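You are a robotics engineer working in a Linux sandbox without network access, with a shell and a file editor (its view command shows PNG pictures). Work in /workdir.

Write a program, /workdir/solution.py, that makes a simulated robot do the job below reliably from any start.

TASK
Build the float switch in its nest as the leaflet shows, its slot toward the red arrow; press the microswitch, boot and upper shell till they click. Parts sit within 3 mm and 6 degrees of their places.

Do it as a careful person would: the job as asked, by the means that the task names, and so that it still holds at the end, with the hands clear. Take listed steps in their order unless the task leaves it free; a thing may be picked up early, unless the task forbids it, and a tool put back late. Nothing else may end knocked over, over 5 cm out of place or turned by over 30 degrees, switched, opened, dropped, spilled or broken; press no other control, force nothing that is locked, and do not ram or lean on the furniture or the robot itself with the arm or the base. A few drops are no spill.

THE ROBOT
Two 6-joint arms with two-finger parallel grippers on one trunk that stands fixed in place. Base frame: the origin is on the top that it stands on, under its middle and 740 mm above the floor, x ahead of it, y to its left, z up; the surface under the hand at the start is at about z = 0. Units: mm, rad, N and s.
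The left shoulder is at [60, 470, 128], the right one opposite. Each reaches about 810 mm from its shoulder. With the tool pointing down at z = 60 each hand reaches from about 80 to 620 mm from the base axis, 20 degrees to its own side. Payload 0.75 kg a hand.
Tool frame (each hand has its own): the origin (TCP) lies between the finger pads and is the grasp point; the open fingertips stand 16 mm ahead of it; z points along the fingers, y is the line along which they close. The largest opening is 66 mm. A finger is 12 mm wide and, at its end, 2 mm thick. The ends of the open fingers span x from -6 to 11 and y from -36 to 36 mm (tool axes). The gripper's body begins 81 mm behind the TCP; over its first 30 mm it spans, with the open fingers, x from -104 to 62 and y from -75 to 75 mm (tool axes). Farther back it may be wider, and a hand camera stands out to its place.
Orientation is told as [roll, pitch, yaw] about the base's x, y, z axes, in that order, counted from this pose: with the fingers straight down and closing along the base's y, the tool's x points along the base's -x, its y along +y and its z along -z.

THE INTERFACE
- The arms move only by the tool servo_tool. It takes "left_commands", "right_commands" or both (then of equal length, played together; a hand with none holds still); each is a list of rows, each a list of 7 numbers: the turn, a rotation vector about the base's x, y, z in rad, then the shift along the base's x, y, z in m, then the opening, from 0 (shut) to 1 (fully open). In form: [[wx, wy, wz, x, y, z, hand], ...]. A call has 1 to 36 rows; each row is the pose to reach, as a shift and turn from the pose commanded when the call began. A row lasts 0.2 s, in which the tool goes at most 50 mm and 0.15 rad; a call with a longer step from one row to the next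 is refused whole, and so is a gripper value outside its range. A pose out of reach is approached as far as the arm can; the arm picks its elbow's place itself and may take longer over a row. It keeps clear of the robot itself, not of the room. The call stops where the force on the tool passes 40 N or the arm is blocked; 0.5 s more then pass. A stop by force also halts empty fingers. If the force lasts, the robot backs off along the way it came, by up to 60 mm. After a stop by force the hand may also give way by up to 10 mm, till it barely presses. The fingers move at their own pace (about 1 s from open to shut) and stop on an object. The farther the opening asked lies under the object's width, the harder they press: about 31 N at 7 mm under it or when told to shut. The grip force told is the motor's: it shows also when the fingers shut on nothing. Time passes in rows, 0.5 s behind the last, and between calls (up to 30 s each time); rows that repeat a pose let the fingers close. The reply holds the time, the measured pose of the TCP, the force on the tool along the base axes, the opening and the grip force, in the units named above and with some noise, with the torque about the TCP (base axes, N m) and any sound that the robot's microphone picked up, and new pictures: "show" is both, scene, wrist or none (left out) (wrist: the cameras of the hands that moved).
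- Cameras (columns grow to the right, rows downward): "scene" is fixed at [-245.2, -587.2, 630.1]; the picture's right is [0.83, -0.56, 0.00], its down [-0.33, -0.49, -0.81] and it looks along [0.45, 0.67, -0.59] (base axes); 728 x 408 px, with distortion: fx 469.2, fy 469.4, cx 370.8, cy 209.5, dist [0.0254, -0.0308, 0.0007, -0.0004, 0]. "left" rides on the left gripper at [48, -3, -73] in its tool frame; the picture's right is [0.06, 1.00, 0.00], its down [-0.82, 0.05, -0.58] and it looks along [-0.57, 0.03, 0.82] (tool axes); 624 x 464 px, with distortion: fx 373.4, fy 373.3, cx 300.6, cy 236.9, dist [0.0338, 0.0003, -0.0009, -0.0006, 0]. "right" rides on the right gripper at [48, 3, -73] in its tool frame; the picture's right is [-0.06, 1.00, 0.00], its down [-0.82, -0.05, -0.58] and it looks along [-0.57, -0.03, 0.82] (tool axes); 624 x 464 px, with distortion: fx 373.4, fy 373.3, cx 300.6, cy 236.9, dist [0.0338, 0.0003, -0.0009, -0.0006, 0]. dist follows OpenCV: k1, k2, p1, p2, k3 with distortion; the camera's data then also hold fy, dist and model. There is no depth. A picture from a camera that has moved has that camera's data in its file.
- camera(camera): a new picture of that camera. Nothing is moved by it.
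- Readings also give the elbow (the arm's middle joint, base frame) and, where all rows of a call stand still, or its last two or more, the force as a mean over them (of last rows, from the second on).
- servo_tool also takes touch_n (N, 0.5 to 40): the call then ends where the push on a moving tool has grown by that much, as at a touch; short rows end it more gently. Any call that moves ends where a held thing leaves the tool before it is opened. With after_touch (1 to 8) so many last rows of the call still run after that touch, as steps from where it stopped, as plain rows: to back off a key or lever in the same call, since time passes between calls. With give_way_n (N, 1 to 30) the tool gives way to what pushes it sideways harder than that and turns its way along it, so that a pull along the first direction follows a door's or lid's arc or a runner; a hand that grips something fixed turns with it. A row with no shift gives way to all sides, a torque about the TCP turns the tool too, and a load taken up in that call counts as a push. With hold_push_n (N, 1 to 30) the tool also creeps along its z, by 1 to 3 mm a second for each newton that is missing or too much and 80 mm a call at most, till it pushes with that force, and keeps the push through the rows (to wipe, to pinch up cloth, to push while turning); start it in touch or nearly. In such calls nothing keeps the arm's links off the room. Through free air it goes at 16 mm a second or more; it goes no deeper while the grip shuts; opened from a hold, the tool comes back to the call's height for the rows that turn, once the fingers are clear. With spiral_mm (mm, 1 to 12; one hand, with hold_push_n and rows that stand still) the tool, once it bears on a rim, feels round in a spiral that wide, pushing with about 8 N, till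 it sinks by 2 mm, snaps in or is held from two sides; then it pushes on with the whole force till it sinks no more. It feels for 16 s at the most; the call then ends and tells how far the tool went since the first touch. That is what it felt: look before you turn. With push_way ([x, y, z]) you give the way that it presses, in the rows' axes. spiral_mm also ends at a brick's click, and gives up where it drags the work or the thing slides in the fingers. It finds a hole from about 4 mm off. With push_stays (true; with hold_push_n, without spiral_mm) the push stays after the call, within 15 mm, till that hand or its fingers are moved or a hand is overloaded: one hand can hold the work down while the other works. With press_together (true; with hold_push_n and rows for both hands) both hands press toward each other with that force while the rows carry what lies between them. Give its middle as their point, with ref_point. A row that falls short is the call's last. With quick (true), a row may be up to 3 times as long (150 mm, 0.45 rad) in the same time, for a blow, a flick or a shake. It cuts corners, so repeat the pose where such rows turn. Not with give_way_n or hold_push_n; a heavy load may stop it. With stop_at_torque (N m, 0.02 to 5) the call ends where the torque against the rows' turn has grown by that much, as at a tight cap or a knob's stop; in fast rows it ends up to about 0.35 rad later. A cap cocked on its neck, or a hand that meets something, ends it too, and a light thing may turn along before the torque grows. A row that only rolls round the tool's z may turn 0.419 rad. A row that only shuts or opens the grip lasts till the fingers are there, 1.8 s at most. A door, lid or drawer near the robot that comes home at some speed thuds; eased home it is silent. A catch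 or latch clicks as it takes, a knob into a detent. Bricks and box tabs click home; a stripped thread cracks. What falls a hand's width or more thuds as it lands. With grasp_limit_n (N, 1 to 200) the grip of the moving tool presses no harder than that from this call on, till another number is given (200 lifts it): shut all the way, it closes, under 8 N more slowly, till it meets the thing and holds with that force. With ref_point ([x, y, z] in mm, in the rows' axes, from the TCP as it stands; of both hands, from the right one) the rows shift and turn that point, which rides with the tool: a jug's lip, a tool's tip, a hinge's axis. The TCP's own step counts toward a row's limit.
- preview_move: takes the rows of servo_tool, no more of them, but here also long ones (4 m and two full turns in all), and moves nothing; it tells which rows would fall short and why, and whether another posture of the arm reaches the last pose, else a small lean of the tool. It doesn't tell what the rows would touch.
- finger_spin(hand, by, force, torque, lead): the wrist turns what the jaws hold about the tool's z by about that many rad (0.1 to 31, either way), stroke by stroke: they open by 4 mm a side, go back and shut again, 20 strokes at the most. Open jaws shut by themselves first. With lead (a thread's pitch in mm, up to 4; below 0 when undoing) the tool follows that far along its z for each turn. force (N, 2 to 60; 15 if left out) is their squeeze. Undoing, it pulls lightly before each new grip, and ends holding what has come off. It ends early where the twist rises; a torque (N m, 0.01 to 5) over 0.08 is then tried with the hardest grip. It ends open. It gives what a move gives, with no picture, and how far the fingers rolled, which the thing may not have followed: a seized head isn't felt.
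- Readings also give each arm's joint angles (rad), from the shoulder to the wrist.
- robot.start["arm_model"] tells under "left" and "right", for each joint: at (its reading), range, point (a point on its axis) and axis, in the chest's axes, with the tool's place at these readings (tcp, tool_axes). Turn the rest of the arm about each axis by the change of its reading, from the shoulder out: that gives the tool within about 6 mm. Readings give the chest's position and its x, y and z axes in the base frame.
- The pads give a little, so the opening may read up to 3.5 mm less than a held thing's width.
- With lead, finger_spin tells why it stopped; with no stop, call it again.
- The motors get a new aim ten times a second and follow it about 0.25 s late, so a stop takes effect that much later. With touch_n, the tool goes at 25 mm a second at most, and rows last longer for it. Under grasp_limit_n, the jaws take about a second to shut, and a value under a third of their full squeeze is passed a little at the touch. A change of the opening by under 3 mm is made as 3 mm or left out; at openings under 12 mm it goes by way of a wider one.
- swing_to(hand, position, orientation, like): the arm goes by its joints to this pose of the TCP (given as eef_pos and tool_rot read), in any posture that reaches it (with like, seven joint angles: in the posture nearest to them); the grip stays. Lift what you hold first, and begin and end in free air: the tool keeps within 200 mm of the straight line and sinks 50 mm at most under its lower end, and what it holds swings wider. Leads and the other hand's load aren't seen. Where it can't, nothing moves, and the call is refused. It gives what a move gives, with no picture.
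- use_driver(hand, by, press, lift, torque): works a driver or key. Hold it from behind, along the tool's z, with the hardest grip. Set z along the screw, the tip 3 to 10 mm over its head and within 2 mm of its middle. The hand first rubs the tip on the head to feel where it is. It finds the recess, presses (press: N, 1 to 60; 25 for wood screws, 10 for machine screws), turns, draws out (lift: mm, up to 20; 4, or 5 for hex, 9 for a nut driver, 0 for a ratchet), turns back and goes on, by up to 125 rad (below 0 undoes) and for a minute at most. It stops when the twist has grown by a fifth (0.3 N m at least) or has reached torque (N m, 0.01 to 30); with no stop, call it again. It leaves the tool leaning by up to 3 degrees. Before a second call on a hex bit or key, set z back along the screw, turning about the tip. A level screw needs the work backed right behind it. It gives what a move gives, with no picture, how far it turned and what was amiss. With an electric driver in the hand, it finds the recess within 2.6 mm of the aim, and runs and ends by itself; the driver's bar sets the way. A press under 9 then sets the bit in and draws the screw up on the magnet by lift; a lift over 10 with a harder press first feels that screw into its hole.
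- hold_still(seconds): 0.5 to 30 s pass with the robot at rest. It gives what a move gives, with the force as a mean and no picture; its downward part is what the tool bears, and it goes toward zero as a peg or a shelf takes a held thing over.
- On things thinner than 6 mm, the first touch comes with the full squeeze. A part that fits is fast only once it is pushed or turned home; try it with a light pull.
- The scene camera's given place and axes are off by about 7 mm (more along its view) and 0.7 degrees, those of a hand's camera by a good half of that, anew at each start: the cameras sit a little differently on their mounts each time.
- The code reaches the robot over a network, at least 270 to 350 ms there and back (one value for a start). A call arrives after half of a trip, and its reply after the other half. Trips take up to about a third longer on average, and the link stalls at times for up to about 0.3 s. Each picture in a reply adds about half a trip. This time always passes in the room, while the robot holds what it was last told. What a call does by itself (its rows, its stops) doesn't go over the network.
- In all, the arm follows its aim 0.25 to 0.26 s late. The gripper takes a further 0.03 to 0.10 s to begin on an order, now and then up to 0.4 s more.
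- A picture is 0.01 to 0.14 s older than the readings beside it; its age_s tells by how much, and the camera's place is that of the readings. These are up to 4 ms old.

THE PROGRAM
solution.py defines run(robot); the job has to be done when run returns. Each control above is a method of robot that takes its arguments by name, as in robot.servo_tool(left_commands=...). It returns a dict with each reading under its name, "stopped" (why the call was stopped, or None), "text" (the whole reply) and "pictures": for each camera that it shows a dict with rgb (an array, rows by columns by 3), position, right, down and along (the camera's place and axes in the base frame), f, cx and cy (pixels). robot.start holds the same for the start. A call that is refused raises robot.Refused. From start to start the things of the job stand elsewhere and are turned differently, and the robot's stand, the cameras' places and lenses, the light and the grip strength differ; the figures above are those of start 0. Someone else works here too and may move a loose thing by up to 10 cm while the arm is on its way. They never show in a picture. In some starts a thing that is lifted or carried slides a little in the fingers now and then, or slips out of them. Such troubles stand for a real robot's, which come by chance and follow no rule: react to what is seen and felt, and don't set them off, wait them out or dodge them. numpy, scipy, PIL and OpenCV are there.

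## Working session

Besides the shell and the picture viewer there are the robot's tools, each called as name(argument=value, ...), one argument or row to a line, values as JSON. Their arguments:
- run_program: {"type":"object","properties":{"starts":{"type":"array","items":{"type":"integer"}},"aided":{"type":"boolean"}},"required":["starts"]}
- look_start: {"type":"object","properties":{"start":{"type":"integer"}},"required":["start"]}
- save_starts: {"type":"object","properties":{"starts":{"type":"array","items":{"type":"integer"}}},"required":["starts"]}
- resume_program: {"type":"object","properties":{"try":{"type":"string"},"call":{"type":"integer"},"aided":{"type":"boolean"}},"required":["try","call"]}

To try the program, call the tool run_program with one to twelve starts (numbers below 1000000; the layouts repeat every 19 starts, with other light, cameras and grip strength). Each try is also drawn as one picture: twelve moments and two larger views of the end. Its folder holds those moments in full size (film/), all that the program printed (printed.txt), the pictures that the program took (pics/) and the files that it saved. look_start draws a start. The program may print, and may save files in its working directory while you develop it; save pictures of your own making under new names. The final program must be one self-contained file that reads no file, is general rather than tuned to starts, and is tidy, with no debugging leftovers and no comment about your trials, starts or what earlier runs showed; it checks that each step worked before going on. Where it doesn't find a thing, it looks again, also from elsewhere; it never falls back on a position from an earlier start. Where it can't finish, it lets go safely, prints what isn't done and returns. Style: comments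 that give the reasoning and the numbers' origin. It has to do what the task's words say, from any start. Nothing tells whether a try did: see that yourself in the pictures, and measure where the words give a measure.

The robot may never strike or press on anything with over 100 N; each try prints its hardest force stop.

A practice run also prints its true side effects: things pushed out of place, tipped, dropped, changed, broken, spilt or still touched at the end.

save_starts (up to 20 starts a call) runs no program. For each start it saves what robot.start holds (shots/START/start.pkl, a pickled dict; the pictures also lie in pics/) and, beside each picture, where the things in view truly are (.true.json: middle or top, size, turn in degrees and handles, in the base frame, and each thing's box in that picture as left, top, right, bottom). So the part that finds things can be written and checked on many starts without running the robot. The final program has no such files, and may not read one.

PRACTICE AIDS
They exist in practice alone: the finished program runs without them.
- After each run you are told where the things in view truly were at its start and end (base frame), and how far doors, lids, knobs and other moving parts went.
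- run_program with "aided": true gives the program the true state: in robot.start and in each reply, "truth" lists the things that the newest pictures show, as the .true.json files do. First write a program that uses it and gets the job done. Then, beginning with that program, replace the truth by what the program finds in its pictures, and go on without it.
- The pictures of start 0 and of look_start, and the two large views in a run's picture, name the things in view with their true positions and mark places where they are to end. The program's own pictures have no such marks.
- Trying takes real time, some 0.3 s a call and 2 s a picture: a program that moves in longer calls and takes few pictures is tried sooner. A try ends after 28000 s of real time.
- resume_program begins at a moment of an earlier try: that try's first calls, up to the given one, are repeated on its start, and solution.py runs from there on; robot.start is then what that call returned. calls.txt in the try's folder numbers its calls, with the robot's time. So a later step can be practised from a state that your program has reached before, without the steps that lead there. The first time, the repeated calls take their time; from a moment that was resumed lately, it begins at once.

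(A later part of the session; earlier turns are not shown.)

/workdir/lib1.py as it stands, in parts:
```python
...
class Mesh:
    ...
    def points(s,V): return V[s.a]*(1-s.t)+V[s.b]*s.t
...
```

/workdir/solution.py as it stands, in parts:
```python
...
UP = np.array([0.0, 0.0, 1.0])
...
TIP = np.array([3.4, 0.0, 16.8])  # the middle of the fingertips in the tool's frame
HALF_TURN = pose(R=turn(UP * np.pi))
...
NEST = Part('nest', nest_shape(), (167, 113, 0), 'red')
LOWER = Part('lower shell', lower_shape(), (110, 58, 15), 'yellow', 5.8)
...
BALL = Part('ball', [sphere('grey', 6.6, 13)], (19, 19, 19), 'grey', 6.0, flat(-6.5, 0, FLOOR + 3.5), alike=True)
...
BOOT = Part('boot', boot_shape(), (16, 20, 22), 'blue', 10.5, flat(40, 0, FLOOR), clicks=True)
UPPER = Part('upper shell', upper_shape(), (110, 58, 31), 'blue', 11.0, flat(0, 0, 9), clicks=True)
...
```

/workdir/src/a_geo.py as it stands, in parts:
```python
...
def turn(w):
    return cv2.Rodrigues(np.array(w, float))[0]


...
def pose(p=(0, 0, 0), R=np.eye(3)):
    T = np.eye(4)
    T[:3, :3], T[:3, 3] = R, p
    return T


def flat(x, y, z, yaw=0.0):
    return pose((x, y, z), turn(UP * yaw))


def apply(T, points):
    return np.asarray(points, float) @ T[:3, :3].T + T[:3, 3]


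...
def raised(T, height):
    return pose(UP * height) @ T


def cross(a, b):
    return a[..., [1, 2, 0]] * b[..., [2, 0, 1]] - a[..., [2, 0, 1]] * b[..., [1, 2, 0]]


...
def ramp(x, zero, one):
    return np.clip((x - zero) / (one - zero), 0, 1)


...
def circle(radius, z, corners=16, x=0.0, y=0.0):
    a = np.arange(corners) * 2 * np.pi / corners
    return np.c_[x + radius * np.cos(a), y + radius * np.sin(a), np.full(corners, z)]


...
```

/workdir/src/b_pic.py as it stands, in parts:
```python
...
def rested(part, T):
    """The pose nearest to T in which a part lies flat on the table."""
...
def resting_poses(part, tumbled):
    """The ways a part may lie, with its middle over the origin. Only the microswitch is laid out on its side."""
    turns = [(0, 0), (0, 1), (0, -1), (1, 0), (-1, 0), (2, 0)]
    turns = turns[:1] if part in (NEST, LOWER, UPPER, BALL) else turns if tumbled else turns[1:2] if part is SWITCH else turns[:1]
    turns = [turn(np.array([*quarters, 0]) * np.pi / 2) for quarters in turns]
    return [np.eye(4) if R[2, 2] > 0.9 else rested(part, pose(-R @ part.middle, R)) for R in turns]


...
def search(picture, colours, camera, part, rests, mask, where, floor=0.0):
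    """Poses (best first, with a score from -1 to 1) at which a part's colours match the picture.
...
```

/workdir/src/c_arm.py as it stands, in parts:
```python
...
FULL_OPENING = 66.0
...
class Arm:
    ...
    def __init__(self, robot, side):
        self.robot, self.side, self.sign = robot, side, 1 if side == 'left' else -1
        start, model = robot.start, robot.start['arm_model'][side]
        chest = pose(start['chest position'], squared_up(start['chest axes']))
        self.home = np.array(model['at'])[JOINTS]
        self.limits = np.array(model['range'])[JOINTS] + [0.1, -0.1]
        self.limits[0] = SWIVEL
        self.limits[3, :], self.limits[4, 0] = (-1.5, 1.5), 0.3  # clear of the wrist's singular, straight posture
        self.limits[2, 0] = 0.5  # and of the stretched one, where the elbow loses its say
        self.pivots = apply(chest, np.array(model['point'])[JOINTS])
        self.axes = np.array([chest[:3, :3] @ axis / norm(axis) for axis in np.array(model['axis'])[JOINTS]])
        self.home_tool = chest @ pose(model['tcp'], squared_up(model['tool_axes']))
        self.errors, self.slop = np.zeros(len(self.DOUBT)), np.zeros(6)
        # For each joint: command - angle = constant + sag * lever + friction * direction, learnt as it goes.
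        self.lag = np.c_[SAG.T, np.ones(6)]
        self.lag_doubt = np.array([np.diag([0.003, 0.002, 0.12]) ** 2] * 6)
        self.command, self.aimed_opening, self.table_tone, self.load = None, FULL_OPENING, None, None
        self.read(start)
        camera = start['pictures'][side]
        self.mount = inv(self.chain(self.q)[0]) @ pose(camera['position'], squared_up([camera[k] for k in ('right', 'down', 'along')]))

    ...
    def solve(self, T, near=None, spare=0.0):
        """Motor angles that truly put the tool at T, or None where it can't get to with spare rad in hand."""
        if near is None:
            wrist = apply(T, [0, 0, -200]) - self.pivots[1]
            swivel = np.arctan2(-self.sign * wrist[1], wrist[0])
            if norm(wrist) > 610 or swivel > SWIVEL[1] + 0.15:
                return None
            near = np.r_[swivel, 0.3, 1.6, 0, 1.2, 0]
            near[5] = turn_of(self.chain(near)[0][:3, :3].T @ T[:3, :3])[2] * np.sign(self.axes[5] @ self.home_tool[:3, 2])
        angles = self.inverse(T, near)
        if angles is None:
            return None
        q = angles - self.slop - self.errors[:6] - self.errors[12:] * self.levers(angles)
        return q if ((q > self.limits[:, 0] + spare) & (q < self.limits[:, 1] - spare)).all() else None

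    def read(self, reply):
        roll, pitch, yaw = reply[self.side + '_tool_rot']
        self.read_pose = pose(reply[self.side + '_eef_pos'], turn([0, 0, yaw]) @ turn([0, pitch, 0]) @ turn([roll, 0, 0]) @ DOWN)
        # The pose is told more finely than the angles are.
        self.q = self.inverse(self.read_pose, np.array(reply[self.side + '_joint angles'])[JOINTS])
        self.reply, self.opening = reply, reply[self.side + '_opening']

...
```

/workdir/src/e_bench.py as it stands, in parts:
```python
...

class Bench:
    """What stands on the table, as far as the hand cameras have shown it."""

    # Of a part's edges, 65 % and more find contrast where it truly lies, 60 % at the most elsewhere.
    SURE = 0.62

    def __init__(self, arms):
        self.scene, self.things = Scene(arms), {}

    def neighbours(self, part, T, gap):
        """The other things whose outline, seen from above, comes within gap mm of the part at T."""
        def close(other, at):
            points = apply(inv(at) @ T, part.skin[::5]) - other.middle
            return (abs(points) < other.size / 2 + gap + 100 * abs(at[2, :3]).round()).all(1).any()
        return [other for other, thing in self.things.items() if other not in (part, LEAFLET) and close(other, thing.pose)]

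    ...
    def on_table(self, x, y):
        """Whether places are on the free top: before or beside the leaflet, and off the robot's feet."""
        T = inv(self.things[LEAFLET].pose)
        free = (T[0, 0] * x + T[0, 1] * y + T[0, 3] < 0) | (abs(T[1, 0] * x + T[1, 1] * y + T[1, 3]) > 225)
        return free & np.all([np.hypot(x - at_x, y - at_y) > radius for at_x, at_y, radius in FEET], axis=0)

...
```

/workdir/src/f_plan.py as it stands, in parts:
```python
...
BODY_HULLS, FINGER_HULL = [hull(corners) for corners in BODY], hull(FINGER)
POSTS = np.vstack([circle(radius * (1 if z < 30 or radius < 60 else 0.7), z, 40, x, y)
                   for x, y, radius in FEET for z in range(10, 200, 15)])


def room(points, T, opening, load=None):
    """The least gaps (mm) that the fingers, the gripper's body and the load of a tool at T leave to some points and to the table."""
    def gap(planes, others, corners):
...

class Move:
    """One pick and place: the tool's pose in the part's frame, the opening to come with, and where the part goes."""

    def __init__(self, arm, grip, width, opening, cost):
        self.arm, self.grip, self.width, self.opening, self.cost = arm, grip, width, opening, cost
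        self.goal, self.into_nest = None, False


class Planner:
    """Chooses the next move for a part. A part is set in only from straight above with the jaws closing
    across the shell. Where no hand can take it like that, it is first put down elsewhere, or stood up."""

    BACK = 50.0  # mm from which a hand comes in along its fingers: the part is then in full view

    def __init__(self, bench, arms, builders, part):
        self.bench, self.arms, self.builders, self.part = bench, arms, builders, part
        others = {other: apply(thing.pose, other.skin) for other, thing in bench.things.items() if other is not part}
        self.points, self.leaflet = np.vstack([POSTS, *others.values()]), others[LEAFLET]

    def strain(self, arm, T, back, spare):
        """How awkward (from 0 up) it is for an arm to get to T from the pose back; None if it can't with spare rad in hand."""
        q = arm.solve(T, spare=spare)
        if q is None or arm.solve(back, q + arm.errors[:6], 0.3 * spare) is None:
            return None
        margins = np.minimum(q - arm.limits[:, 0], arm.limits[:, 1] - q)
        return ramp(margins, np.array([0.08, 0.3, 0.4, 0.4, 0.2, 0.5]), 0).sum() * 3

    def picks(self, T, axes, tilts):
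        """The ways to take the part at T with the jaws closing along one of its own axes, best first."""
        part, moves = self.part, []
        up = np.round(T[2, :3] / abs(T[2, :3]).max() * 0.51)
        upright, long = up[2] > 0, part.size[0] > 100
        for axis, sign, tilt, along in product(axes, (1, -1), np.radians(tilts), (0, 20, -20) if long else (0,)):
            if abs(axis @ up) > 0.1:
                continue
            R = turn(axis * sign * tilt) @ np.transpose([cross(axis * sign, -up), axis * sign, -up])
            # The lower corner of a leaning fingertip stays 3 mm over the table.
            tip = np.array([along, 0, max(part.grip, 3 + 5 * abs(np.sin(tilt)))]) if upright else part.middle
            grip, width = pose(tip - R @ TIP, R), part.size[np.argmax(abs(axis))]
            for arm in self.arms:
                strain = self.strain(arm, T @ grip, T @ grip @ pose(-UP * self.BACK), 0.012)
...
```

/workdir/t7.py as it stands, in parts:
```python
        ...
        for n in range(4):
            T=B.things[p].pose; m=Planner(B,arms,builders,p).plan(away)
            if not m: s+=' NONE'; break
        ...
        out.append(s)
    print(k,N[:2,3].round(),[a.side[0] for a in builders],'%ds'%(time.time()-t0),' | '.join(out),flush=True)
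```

View /workdir/start0/pics/000_scene.png

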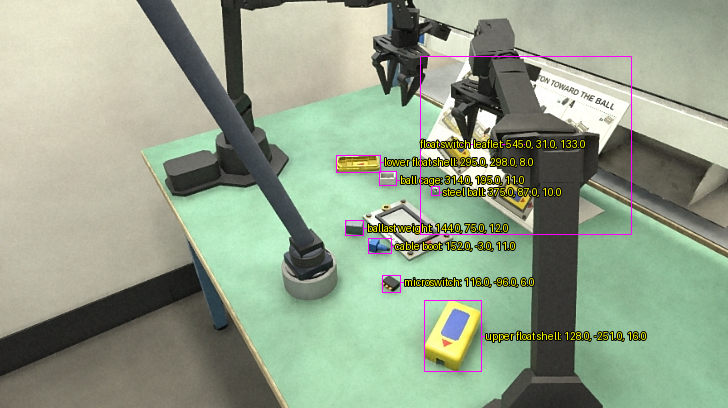

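```bash
cd /workdir && python - <<'EOF'
import re
s=open('src/f_plan.py').read()
i=s.index('class Move:')
s=s[:i]+'''class Move:
    """One pick and place: the tool's pose in the part's frame, the opening to come with, and where the part goes."""

    def __init__(self, arm, grip, width, opening, cost):
        self.arm, self.grip, self.width, self.opening, self.cost = arm, grip, width, opening, cost
        self.goal, self.into_nest = None, False

    def to(self, goal, cost, into_nest=False):
        move = Move(self.arm, self.grip, self.width, self.opening, self.cost + cost)
        move.goal, move.into_nest = goal, into_nest
        return move


def cheapest(moves):
    return min(filter(None, moves), key=lambda move: move.cost, default=None)


class Planner:
    """Chooses the next move for a part. A part is set in only from straight above with the jaws closing
    across the shell. Where no hand can take it like that, it is first put down elsewhere, or stood up."""

    BACK = 50.0  # mm from which a hand comes in along its fingers: the part is then in full view
    # For each joint, rad from its limits: what must be left for corrections of some mm, and from where on it is at ease.
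    SPARE, EASE = np.array([[0.02, 0.08, 0.2, 0.08, 0.06, 0.12], [0.09, 0.3, 0.6, 0.4, 0.2, 0.5]])

    def __init__(self, bench, arms, part):
        self.bench, self.arms, self.part = bench, arms, part
        self.points, self.leaflet = bench.obstacles(part), apply(bench.things[LEAFLET].pose, LEAFLET.skin)

    def strain(self, arm, T, back):
        """How awkward (from 0 up) it is for an arm to get to T from the pose back; None if it can't."""
        q = arm.solve(T, spare=self.SPARE)
        if q is None or arm.solve(back, q + arm.errors[:6], 0.5 * self.SPARE) is None:
            return None
        return 3 * ramp(np.minimum(q - arm.limits[:, 0], arm.limits[:, 1] - q), self.EASE, self.SPARE).sum()

    def picks(self, T, axes, tilts):
        """The ways to take the part at T with the jaws closing along one of its own axes, best first."""
        part, moves = self.part, []
        up = np.round(T[2, :3] / abs(T[2, :3]).max() * 0.51)
        upright, long = up[2] > 0, part.size[0] > 100
        for axis, sign, tilt, along in product(axes, (1, -1), np.radians(tilts), (0, 20, -20) if long else (0,)):
            if abs(axis @ up) > 0.1:
                continue
            R = turn(axis * sign * tilt) @ np.transpose([cross(axis * sign, -up), axis * sign, -up])
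            # The lower corner of a leaning fingertip stays 3 mm over the table.
            tip = np.array([along, 0, max(part.grip, 3 + 5 * abs(np.sin(tilt)))]) if upright else part.middle
            grip, width = pose(tip - R @ TIP, R), part.size[np.argmax(abs(axis))]
            for arm in self.arms:
                strain = self.strain(arm, T @ grip, T @ grip @ pose(-UP * self.BACK))
                if strain is None:
                    continue
                for play in (14, 10, 7, 5):
                    opening = min(width + play, FULL_OPENING)
                    fingers, body, _ = room(self.points, T @ grip, opening)
                    if fingers > min(2.4, (play - 3) / 4):
                        cost = strain + 4 * abs(tilt) + abs(along) / 8 + ramp(play, 14, 5) * 3 + ramp(body, 20, 4) * 3
                        moves += [Move(arm, grip, width, opening, cost)] * bool(body > 4)
                        break
        return sorted(moves, key=lambda move: move.cost)

    def closing_axes(self, final):
        if self.part is BALL:
            return [turn(UP * yaw)[1] for yaw in np.arange(6) * np.pi / 6]
        x, y, z = np.eye(3)
        return [y] if final or self.part in (LOWER, UPPER) else [y, z] if self.part is BOOT else [y, x, z]

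    def direct(self, T):
        """The best move from T straight into the nest, or None."""
        part, moves = self.part, []
        place = self.bench.things[NEST].pose @ part.place
        for move in self.picks(T, self.closing_axes(True), [0]) if T[2, 2] > 0.9 else ():
            # The ball goes in with whichever of its axes the jaws close along across the shell.
            squared = flat(0, 0, 0, np.arctan2(move.grip[0, 1], move.grip[1, 1]) if part is BALL else 0)
            for spin in (squared, squared @ HALF_TURN)[:1 + part.alike]:
                tool = place @ spin @ move.grip
                strain = self.strain(move.arm, tool, raised(tool, 40))
                if strain is not None and room(self.leaflet, tool, 0)[1] > 5:
                    moves.append(move.to(part.place @ spin, strain, True))
        return cheapest(moves)

    def spots(self, T):
        """Free places on the table as (cost, place), those first that are little out of the way from T to the nest."""
        places = np.mgrid[150:430:30.0, -360:361:30.0].reshape(2, -1).T
        low = self.points[self.points[:, 2] < 60][::3, :2]
        gaps = np.array([norm(low - place, axis=1).min() for place in places]) - self.part.reach
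        way = norm(places - T[:2, 3], axis=1) + norm(places - self.bench.things[NEST].pose[:2, 3], axis=1)
        costs = (way + 4 * np.maximum(45 - gaps, 0) + 0.3 * abs(places[:, 0] - 300)) / 50
        return [(costs[k], places[k]) for k in np.argsort(costs) if gaps[k] > 12 and self.bench.on_table(*places[k])]

    def landing(self, move, goal):
        """The move, ending on the table at goal; None if the hand doesn't get there."""
        tool = goal @ move.grip
        strain = self.strain(move.arm, tool, raised(tool, 40))
        if strain is not None:
            fingers, body, _ = room(self.points, tool, move.width + 10)
            if fingers > 2.4 and body > 6:
                return move.to(goal, strain + ramp(body, 20, 6) * 3)
        return None

    def relay(self, T, rest, then=None, moves=None):
        """The cheapest move from T to a free place, ending in the resting pose rest, counting the move then(goal) that follows."""
        if moves is None:
            axes = [axis for axis in self.closing_axes(False) if abs(rest[2, :3] @ axis) < 0.5]
            tilts = (40, 43, 47, 50) if rest[2, :3] @ T[2, :3] < 0.5 else (0, 12, 22, 30, 35, 40, 44)
            moves = self.picks(T, axes, sorted({sign * tilt for tilt in tilts for sign in (1, -1)}))
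            moves = [move for move in moves if (rest @ move.grip)[2, 2] < -0.63][:24]
        best = None
        for (detour, spot), yaw in product(self.spots(T) if moves else (), np.arange(12) * np.pi / 6):
            # Something a little cheaper isn't worth a long search.
            bound = best.cost - detour - 0.5 if best else np.inf
            if bound < moves[0].cost:
                break
            goal = flat(*spot, 0, yaw) @ rest
            move = next(filter(None, (self.landing(move, goal) for move in moves if move.cost < bound)), None)
            following = then(goal) if then and move and move.cost < bound else None
            if move and (following or not then):
                best = cheapest([best, move.to(goal, detour + (following.cost if then else 0))])
        return best

    def next_rest(self, T):
        """The resting pose one quarter turn nearer to upright."""
        upright, on_end, _, _, _, _ = resting_poses(self.part, True)
        return on_end if T[2, 2] < -0.5 or self.part is BOOT and abs(T[2, 1]) > 0.5 else upright

    def same_rest(self, T):
        return rested(self.part, pose(-T[:3, :3] @ self.part.middle, T[:3, :3]))

    def plan(self, clear_away=False):
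        T = self.bench.things[self.part].pose
        same = self.same_rest(T)

        def upright_pick(goal):
            return cheapest(self.picks(goal, self.closing_axes(True), [0]))

        def stand_up(start):
            rest = self.next_rest(start)
            axes = [axis for axis in self.closing_axes(False) if abs(rest[2, :3] @ axis) < 0.5]
            moves = [move for move in self.picks(start, axes, (-47, -40, 40, 47)) if (rest @ move.grip)[2, 2] < -0.63]
            return cheapest(moves)
        if T[2, 2] > 0.7:
            return not clear_away and self.direct(T) or self.relay(T, same, self.direct) or self.relay(T, same, upright_pick)
        rest = self.next_rest(T)
        return self.relay(T, rest, self.direct if rest[2, 2] > 0.5 else None) or self.relay(T, same, stand_up)
'''
s=s.replace('''POSTS = np.vstack([circle(radius * (1 if z < 30 or radius < 60 else 0.7), z, 40, x, y)
                   for x, y, radius in FEET for z in range(10, 200, 15)])
''','')
open('src/f_plan.py','w').write(s)
s=open('src/e_bench.py').read()
s=s.replace('''feet


class Bench''','''feet
POSTS = np.vstack([circle(radius * (1 if z < 30 or radius < 60 else 0.7), z, 40, x, y)
                   for x, y, radius in FEET for z in range(10, 200, 15)])


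class Bench''')
s=s.replace('''    def neighbours(self''','''    def obstacles(self, but=None):
        return np.vstack([POSTS] + [apply(thing.pose, part.skin) for part, thing in self.things.items() if part is not but])

    def neighbours(self''',1)
open('src/e_bench.py','w').write(s)
s=open('src/c_arm.py').read()
s=s.replace("self.limits[2, 0] = 0.5  #","self.limits[2, 0] = 0.3  #")
s=s.replace("if norm(wrist) > 610","if norm(wrist) > 615")
open('src/c_arm.py','w').write(s)
s=open('t7.py').read()
s=re.sub(r"    el=.*\n","",s).replace("arms,builders,p","arms,p").replace("[a.side[0] for a in builders],","")
open('t7.py','w').write(s)
EOF
(python t7.py 0 1 2 3 4 5 6 7 8 > tmp/p1.txt &  python t7.py 9 10 11 12 13 14 15 16 17 18 > tmp/p2.txt; wait); cat tmp/p1.txt tmp/p2.txt
```

```text
0 [244.  30.] 7s lowe: l0/8/2.3 | weig: l21/14/7.6>(210,180|21) l0/14/0.0 | cage: l0/14/0.0 | ball: l0/14/0.0 | micr: r22/14/11.2>(262,-113|22) r40/14/11.1>(270,-120|50) r0/14/0.0 | boot: r29/14/9.6>(210,-120|29) r0/14/0.0 | uppe: r0/8/1.6
1 [292.  74.] 9s lowe: l0/8/3.1 | weig: l11/14/6.6>(390,30|11) l0/14/0.0 | cage: r12/14/8.7>(390,30|12) l0/14/0.0 | ball: l0/14/0.0 | micr: r0/14/7.1>(293,-52|0) r47/10/14.4>(240,-60|43) l0/14/0.7 | boot: r0/14/0.1 | uppe: r0/8/6.8
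2 [292.  12.] 2s lowe: l0/8/2.1 | weig: l0/14/0.0 | cage: r0/14/1.5 | ball: l0/14/0.0 | micr: r40/14/10.6>(210,-150|50) r0/14/0.0 | boot: r0/14/1.6 | uppe: r21/8/9.6>(240,-180|21) r0/8/0.0
3 [296.  78.] 18s lowe: l0/8/0.0 | weig: l0/14/0.0 | cage: r0/14/6.3>(240,-60|0) l0/14/0.5 | ball: l0/14/0.0 | micr: r40/14/14.6>(240,-60|50) l0/14/0.9 | boot: l0/14/1.9 | uppe: r21/8/14.4>(210,-90|21) l0/8/5.5
4 [244.  80.] 15s lowe: l0/8/3.7 | weig: l11/14/8.5>(150,210|11) l0/14/0.3 | cage: r40/14/13.6>(210,-60|40) l0/14/2.5 | ball: l21/14/7.6>(150,210|21) l0/14/0.0 | micr: l0/14/7.8>(267,200|0) l40/14/11.6>(240,240|50) l0/14/0.0 | boot: r0/14/0.0 | uppe: r22/8/11.8>(210,-120|22) r0/8/3.8
5 [290. -18.] 8s lowe: l0/8/0.0 | weig: l0/14/1.2 | cage: l0/14/0.0 | ball: l0/14/1.0 | micr: r0/14/6.8>(320,-145|0) r50/10/12.6>(300,-150|40) r0/14/0.0 | boot: r11/14/8.0>(180,-90|11) r0/14/0.9 | uppe: r0/8/0.0
6 [246.  66.] 9s lowe: l0/8/0.0 | weig: l0/14/0.0 | cage: l0/14/0.0 | ball: l35/14/9.2>(180,210|35) l0/14/0.0 | micr: r21/14/14.0>(260,-86|21) r47/5/16.5>(360,60|43) l0/14/0.0 | boot: r0/14/0.0 | uppe: r0/8/2.3
7 [298. -84.] 25s lowe: l0/8/11.4 | weig: l21/14/7.9>(240,60|21) r0/14/0.5 | cage: r0/14/5.9>(420,-120|0) r0/14/0.3 | ball: l11/14/6.3>(240,60|11) r0/14/0.4 | micr: r0/14/7.2>(309,-214|0) r0/14/6.9>(309,-214|0) r0/14/6.9>(309,-214|0) r0/14/6.9>(309,-214|0) | boot: r0/14/0.0 | uppe: r21/8/8.9>(150,-210|21) r0/8/0.5
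8 [242. -84.] 27s lowe: l40/8/19.2>(180,240|40) l0/8/4.4 | weig: l0/14/0.2 | cage: l0/14/5.0 | ball: l40/14/11.7>(240,60|40) r0/14/0.5 | micr: l0/14/7.8>(230,56|0) l0/14/6.4>(230,56|0) l0/14/6.4>(230,56|0) l0/14/6.4>(230,56|0) | boot: r0/14/0.0 | uppe: r0/8/6.0
9 [292.  20.] 2s lowe: l21/8/10.5>(180,150|21) l0/8/0.0 | weig: l0/14/0.0 | cage: l0/14/0.0 | ball: l0/14/0.0 | micr: l40/14/9.8>(330,180|50) l0/14/0.0 | boot: r40/14/16.9>(180,-120|40) r0/14/0.6 | uppe: r0/8/0.0
10 [292.  20.] 6s lowe: l0/8/0.5 | weig: l0/14/0.0 | cage: l0/14/0.0 | ball: l0/14/0.1 | micr: r0/14/8.1>(266,-140|0) r40/14/12.5>(270,-180|50) r0/14/0.0 | boot: r0/14/0.0 | uppe: r0/8/0.0
11 [ 242. -126.] 14s ball: r0/14/5.5 | lowe: r0/8/0.9 | weig: r0/14/2.3 | cage: l0/14/7.5>(240,60|0) r0/14/0.4 | ball: r0/14/0.0 | micr: r11/14/10.8>(359,-99|11) l40/14/9.5>(360,-90|50) r0/14/0.1 | boot: r0/14/0.1 | uppe: NONE
12 [292.  74.] 17s lowe: l0/8/0.3 | weig: l0/14/0.0 | cage: l11/14/6.9>(420,60|11) l0/14/0.3 | ball: l0/14/0.0 | micr: l0/14/9.8>(177,129|0) r47/10/19.9>(390,120|43) l0/14/0.0 | boot: r0/14/1.6 | uppe: r0/8/5.6
13 [300. -84.] 14s ball: l0/14/8.7 | lowe: r0/8/4.3 | weig: l0/14/3.1 | cage: l35/14/13.4>(240,60|35) r0/14/1.3 | ball: r0/14/0.9 | micr: r0/14/7.9>(203,-202|0) r40/14/12.0>(210,-210|50) r0/14/0.0 | boot: r0/14/0.6 | uppe: r21/8/9.6>(150,-210|21) r0/8/0.5
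14 [294. -86.] 1s lowe: l0/8/8.7 | weig: r0/14/2.6 | cage: r0/14/2.5 | ball: r0/14/0.0 | micr: r40/14/12.8>(270,-240|50) r0/14/0.0 | boot: r0/14/2.7 | uppe: r29/8/10.1>(150,-210|29) r0/8/0.6
15 [298.  26.] 9s ball: l0/14/5.8 | lowe: l0/8/1.5 | weig: l0/14/0.0 | cage: l0/14/2.4 | ball: l0/14/0.0 | micr: l0/14/8.1>(391,50|0) l40/14/12.2>(330,180|50) l0/14/0.0 | boot: r0/14/0.0 | uppe: r0/8/0.0
16 [294.  26.] 1s ball: l0/14/5.6 | lowe: l0/8/0.0 | weig: l0/14/0.0 | cage: l0/14/1.9 | ball: l0/14/0.0 | micr: r40/14/11.6>(300,-150|50) r0/14/0.0 | boot: r0/14/0.0 | uppe: r0/8/0.0
17 [246.  28.] 6s lowe: l0/8/0.0 | weig: l35/14/9.3>(180,180|35) l0/14/0.0 | cage: r0/14/0.0 | ball: l29/14/9.3>(180,180|29) l0/14/0.0 | micr: l0/14/6.0>(359,80|0) l40/14/10.8>(360,120|50) l0/14/0.0 | boot: r0/14/0.2 | uppe: r0/8/5.4
18 [294. -36.] 9s lowe: l0/8/0.5 | weig: l0/14/1.6 | cage: r0/14/1.9 | ball: l0/14/0.0 | micr: l12/14/9.3>(390,-9|12) l40/14/12.7>(390,-30|50) r0/14/0.3 | boot: r0/14/0.0 | uppe: r0/8/3.7
```

```bash
cd /workdir && python - <<'EOF'
s=open('src/f_plan.py').read()
i=s.index('    def spots(self, T):')
s=s[:i]+'''    def spots(self, T):
        """Free places on the table as (cost, place), those first that are little out of the way from T to the nest."""
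        places, nest = np.mgrid[150:430:30.0, -360:361:30.0].reshape(2, -1).T, self.bench.things[NEST].pose[:2, 3]
        low = self.points[self.points[:, 2] < 60][::3, :2]
        gaps = np.array([norm(low - place, axis=1).min() for place in places]) - self.part.reach
        detour = norm(places - T[:2, 3], axis=1) + norm(places - nest, axis=1) - norm(nest - T[:2, 3])
        costs = (detour + 4 * np.maximum(45 - gaps, 0) + 0.3 * abs(places[:, 0] - 300)) / 70
        return [(costs[k], places[k]) for k in np.argsort(costs) if gaps[k] > 12 and self.bench.on_table(*places[k])]

    def landing(self, move, goal):
        """The move, ending on the table at goal; None if the hand doesn't get there."""
        tool = goal @ move.grip
        strain = self.strain(move.arm, tool, raised(tool, 40))
        if strain is not None:
            fingers, body, _ = room(self.points, tool, move.width + 10)
            if fingers > 2.4 and body > 6:
                return move.to(goal, self.RELAY + strain + ramp(body, 20, 6) * 3)
        return None

    def carries(self, T, rest):
        """The picks at T with which the part can be put down in the resting pose rest. For a quarter turn
        the hand leans one way to take it and the other way to put it down."""
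        axes = [axis for axis in self.closing_axes(False) if abs(rest[2, :3] @ axis) < 0.5]
        tilts = (40, 47, 50) if rest[2, :3] @ T[2, :3] < 0.5 else (0, 12, 22, 30, 35, 40, 44)
        moves = self.picks(T, axes, sorted({sign * tilt for tilt in tilts for sign in (1, -1)}))
        return [move for move in moves if room(POSTS[:0], rest @ move.grip, 0)[1] > 6 and (rest @ move.grip)[2, 2] < -0.63][:24]

    def relay(self, moves, rest, spots, then=None, best=None):
        """The cheapest of some picks and spots to put the part down at, counting the move then(goal) that follows."""
        for (detour, spot), yaw in product(spots if moves else (), np.arange(12) * np.pi / 6):
            # Something a little cheaper isn't worth a long search.
            bound = best.cost - detour - 1 if best else np.inf
            if bound < moves[0].cost + self.RELAY:
                break
            goal = flat(*spot, 0, yaw) @ rest
            move = next(filter(None, (self.landing(move, goal) for move in moves if move.cost + self.RELAY < bound)), None)
            following = then(goal) if then and move and move.cost < bound else None
            if move and (following or not then):
                best = cheapest([best, move.to(goal, detour + (following.cost if then else 0))])
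        return best

    def same_rest(self, T):
        return rested(self.part, pose(-T[:3, :3] @ self.part.middle, T[:3, :3]))

    def upright_pick(self, T):
        return cheapest(self.picks(T, self.closing_axes(True), [0]))

    def stand_up(self, T, spots=None):
        """The move that turns the part by a quarter toward upright, on the spot unless others are given."""
        upright, on_end, *_ = resting_poses(self.part, True)
        rest = on_end if T[2, 2] < -0.5 or self.part is BOOT and abs(T[2, 1]) > 0.5 else upright
        then = (self.direct if spots else self.upright_pick) if rest is upright else None
        return self.relay(self.carries(T, rest), rest, spots or [(0, apply(T, self.part.middle)[:2])], then)

    def plan(self, clear_away=False):
        T = self.bench.things[self.part].pose
        rest, spots = self.same_rest(T), self.spots(T)
        if T[2, 2] < 0.7:
            return self.stand_up(T, spots) or self.relay(self.carries(T, rest), rest, spots, self.stand_up)
        direct = None if clear_away else self.direct(T)
        if direct and direct.cost < self.RELAY:
            return direct
        moves = self.carries(T, rest)
        return self.relay(moves, rest, spots, self.direct, direct) or self.relay(moves, rest, spots, self.upright_pick)
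'''
s=s.replace("    # For each joint, rad from","    RELAY = 4.0  # what putting a part down on the way costs: as much as a joint at its limit, or a lean of 57 degrees\n    # For each joint, rad from")
open('src/f_plan.py','w').write(s)
EOF
(python t7.py 0 1 2 3 4 5 6 7 8 > tmp/p1.txt &  python t7.py 9 10 11 12 13 14 15 16 17 18 > tmp/p2.txt; wait); cat tmp/p1.txt tmp/p2.txt
```

```text
0 [244.  30.] 63s lowe: l0/8/2.3 | weig: l21/14/8.3>(210,180|21) l0/14/0.0 | cage: l0/14/0.0 | ball: l0/14/0.0 | micr: r22/14/19.0>(267,-140|22) r40/14/10.6>(270,-120|50) r0/14/0.0 | boot: r29/14/10.0>(210,-120|29) r0/14/0.0 | uppe: r0/8/1.6
1 [292.  74.] 73s lowe: l0/8/3.1 | weig: l11/14/7.0>(390,30|11) l0/14/0.0 | cage: r12/14/7.7>(390,30|12) l0/14/0.0 | ball: l0/14/0.0 | micr: r0/14/16.0>(293,-142|0) r40/14/12.3>(240,-60|50) l0/14/0.9 | boot: r0/14/0.1 | uppe: r0/8/6.8
2 [292.  12.] 1s lowe: l0/8/2.1 | weig: l0/14/0.0 | cage: r0/14/1.5 | ball: l0/14/0.0 | micr: r40/14/10.4>(210,-150|50) r0/14/0.0 | boot: r0/14/1.6 | uppe: r21/8/9.3>(240,-180|21) r0/8/0.0
3 [296.  78.] 18s lowe: l0/8/0.0 | weig: l0/14/0.0 | cage: r0/14/6.4>(240,-60|0) l0/14/0.8 | ball: l0/14/0.0 | micr: r40/14/11.5>(240,-60|50) l0/14/0.9 | boot: l0/14/1.9 | uppe: r21/8/12.4>(210,-90|21) l0/8/5.5
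4 [244.  80.] 40s lowe: l0/8/3.7 | weig: l11/14/9.2>(150,210|11) l0/14/0.3 | cage: r40/14/13.3>(210,-60|40) l0/14/2.5 | ball: l21/14/7.9>(150,210|21) l0/14/0.0 | micr: l0/14/18.1>(237,200|0) l40/14/13.2>(240,210|50) l0/14/0.0 | boot: r0/14/0.0 | uppe: r22/8/9.9>(210,-120|22) r0/8/3.8
5 [290. -18.] 48s lowe: l0/8/0.0 | weig: l0/14/1.2 | cage: l0/14/0.0 | ball: l0/14/1.0 | micr: r0/14/15.7>(339,-148|0) r40/14/11.6>(330,-150|50) r0/14/0.0 | boot: r11/14/8.5>(180,-90|11) r0/14/1.0 | uppe: r0/8/0.0
6 [246.  66.] 56s lowe: l0/8/0.0 | weig: l0/14/0.0 | cage: l0/14/0.0 | ball: l35/14/9.3>(150,180|35) l0/14/1.0 | micr: r21/14/22.9>(230,-86|21) r40/7/13.2>(240,-90|50) r0/14/0.0 | boot: r0/14/0.0 | uppe: r0/8/2.3
7 [298. -84.] 85s lowe: l0/8/10.8>(240,90|0) r0/8/5.4 | weig: l21/14/7.0>(240,60|21) r0/14/0.5 | cage: r0/14/7.0>(420,-120|0) r0/14/0.3 | ball: l11/14/6.5>(240,60|11) r0/14/0.4 | micr: r0/14/16.0>(294,-231|0) r40/14/11.0>(270,-240|50) r0/14/0.0 | boot: r0/14/0.0 | uppe: r21/8/8.4>(150,-210|21) r0/8/0.6
8 [242. -84.] 98s lowe: l40/8/15.7>(180,240|40) l0/8/4.4 | weig: l0/14/0.2 | cage: l0/14/5.0 | ball: l40/14/11.2>(240,60|40) r0/14/0.5 | micr: l0/14/17.6>(173,112|0) l40/14/14.4>(210,60|50) r0/14/2.8 | boot: r0/14/0.0 | uppe: r0/8/6.0
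9 [292.  20.] 1s lowe: l21/8/9.8>(180,150|21) l0/8/0.0 | weig: l0/14/0.0 | cage: l0/14/0.0 | ball: l0/14/0.0 | micr: l40/14/10.3>(330,180|50) l0/14/0.0 | boot: r40/14/15.7>(180,-120|40) r0/14/0.6 | uppe: r0/8/0.0
10 [292.  20.] 60s lowe: l0/8/0.5 | weig: l0/14/0.0 | cage: l0/14/0.0 | ball: l0/14/0.1 | micr: r0/14/17.6>(296,-200|0) r40/14/11.4>(270,-180|50) r0/14/0.0 | boot: r0/14/0.0 | uppe: r0/8/0.0
11 [ 242. -126.] 47s ball: r0/14/7.4 | lowe: r0/8/0.9 | weig: r0/14/2.3 | cage: l0/14/5.5>(240,60|0) r0/14/0.6 | ball: r0/14/0.0 | micr: r11/14/19.0>(359,-99|11) l40/14/10.9>(360,-90|50) r0/14/0.1 | boot: r0/14/0.1 | uppe: NONE
12 [292.  74.] 87s lowe: l0/8/0.3 | weig: l0/14/0.0 | cage: l11/14/7.4>(420,60|11) l0/14/0.3 | ball: l0/14/0.0 | micr: l0/14/18.3>(290,212|0) l40/14/10.9>(300,210|50) l0/14/0.0 | boot: r0/14/1.6 | uppe: r0/8/5.6
13 [300. -84.] 49s ball: l0/14/8.0 | lowe: r0/8/4.3 | weig: l0/14/3.1 | cage: l35/14/11.6>(240,60|35) r0/14/1.3 | ball: r0/14/0.9 | micr: r0/14/16.8>(327,-200|0) r40/14/11.4>(330,-210|50) r0/14/0.0 | boot: r0/14/0.6 | uppe: r21/8/9.0>(150,-210|21) r0/8/0.5
14 [294. -86.] 13s lowe: l0/8/8.7 | weig: r0/14/2.6 | cage: r0/14/2.5 | ball: r0/14/0.0 | micr: r40/14/10.5>(270,-240|50) r0/14/0.0 | boot: r0/14/2.7 | uppe: r29/8/9.1>(150,-210|29) r0/8/0.6
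15 [298.  26.] 66s ball: l0/14/7.7 | lowe: l0/8/1.5 | weig: l0/14/0.0 | cage: l0/14/2.4 | ball: l0/14/0.0 | micr: l0/14/16.6>(339,181|0) l40/14/10.2>(330,180|50) l0/14/0.0 | boot: r0/14/0.0 | uppe: r0/8/0.0
16 [294.  26.] 1s ball: l0/14/5.6 | lowe: l0/8/0.0 | weig: l0/14/0.0 | cage: l0/14/1.9 | ball: l0/14/0.0 | micr: r40/14/12.4>(300,-150|50) r0/14/0.0 | boot: r0/14/0.0 | uppe: r0/8/0.0
17 [246.  28.] 79s lowe: l0/8/0.0 | weig: l35/14/9.0>(180,180|35) l0/14/0.0 | cage: r0/14/0.0 | ball: l29/14/8.2>(150,180|29) l0/14/1.0 | micr: l0/14/15.7>(359,110|0) l40/14/11.2>(360,120|50) l0/14/0.0 | boot: r0/14/0.2 | uppe: r0/8/5.4
18 [294. -36.] 117s lowe: l0/8/0.5 | weig: l0/14/1.6 | cage: r0/14/1.9 | ball: l0/14/0.0 | micr: l12/14/17.2>(339,120|12) l40/14/14.3>(330,120|50) l0/14/4.0 | boot: r0/14/0.0 | uppe: r0/8/3.7
```

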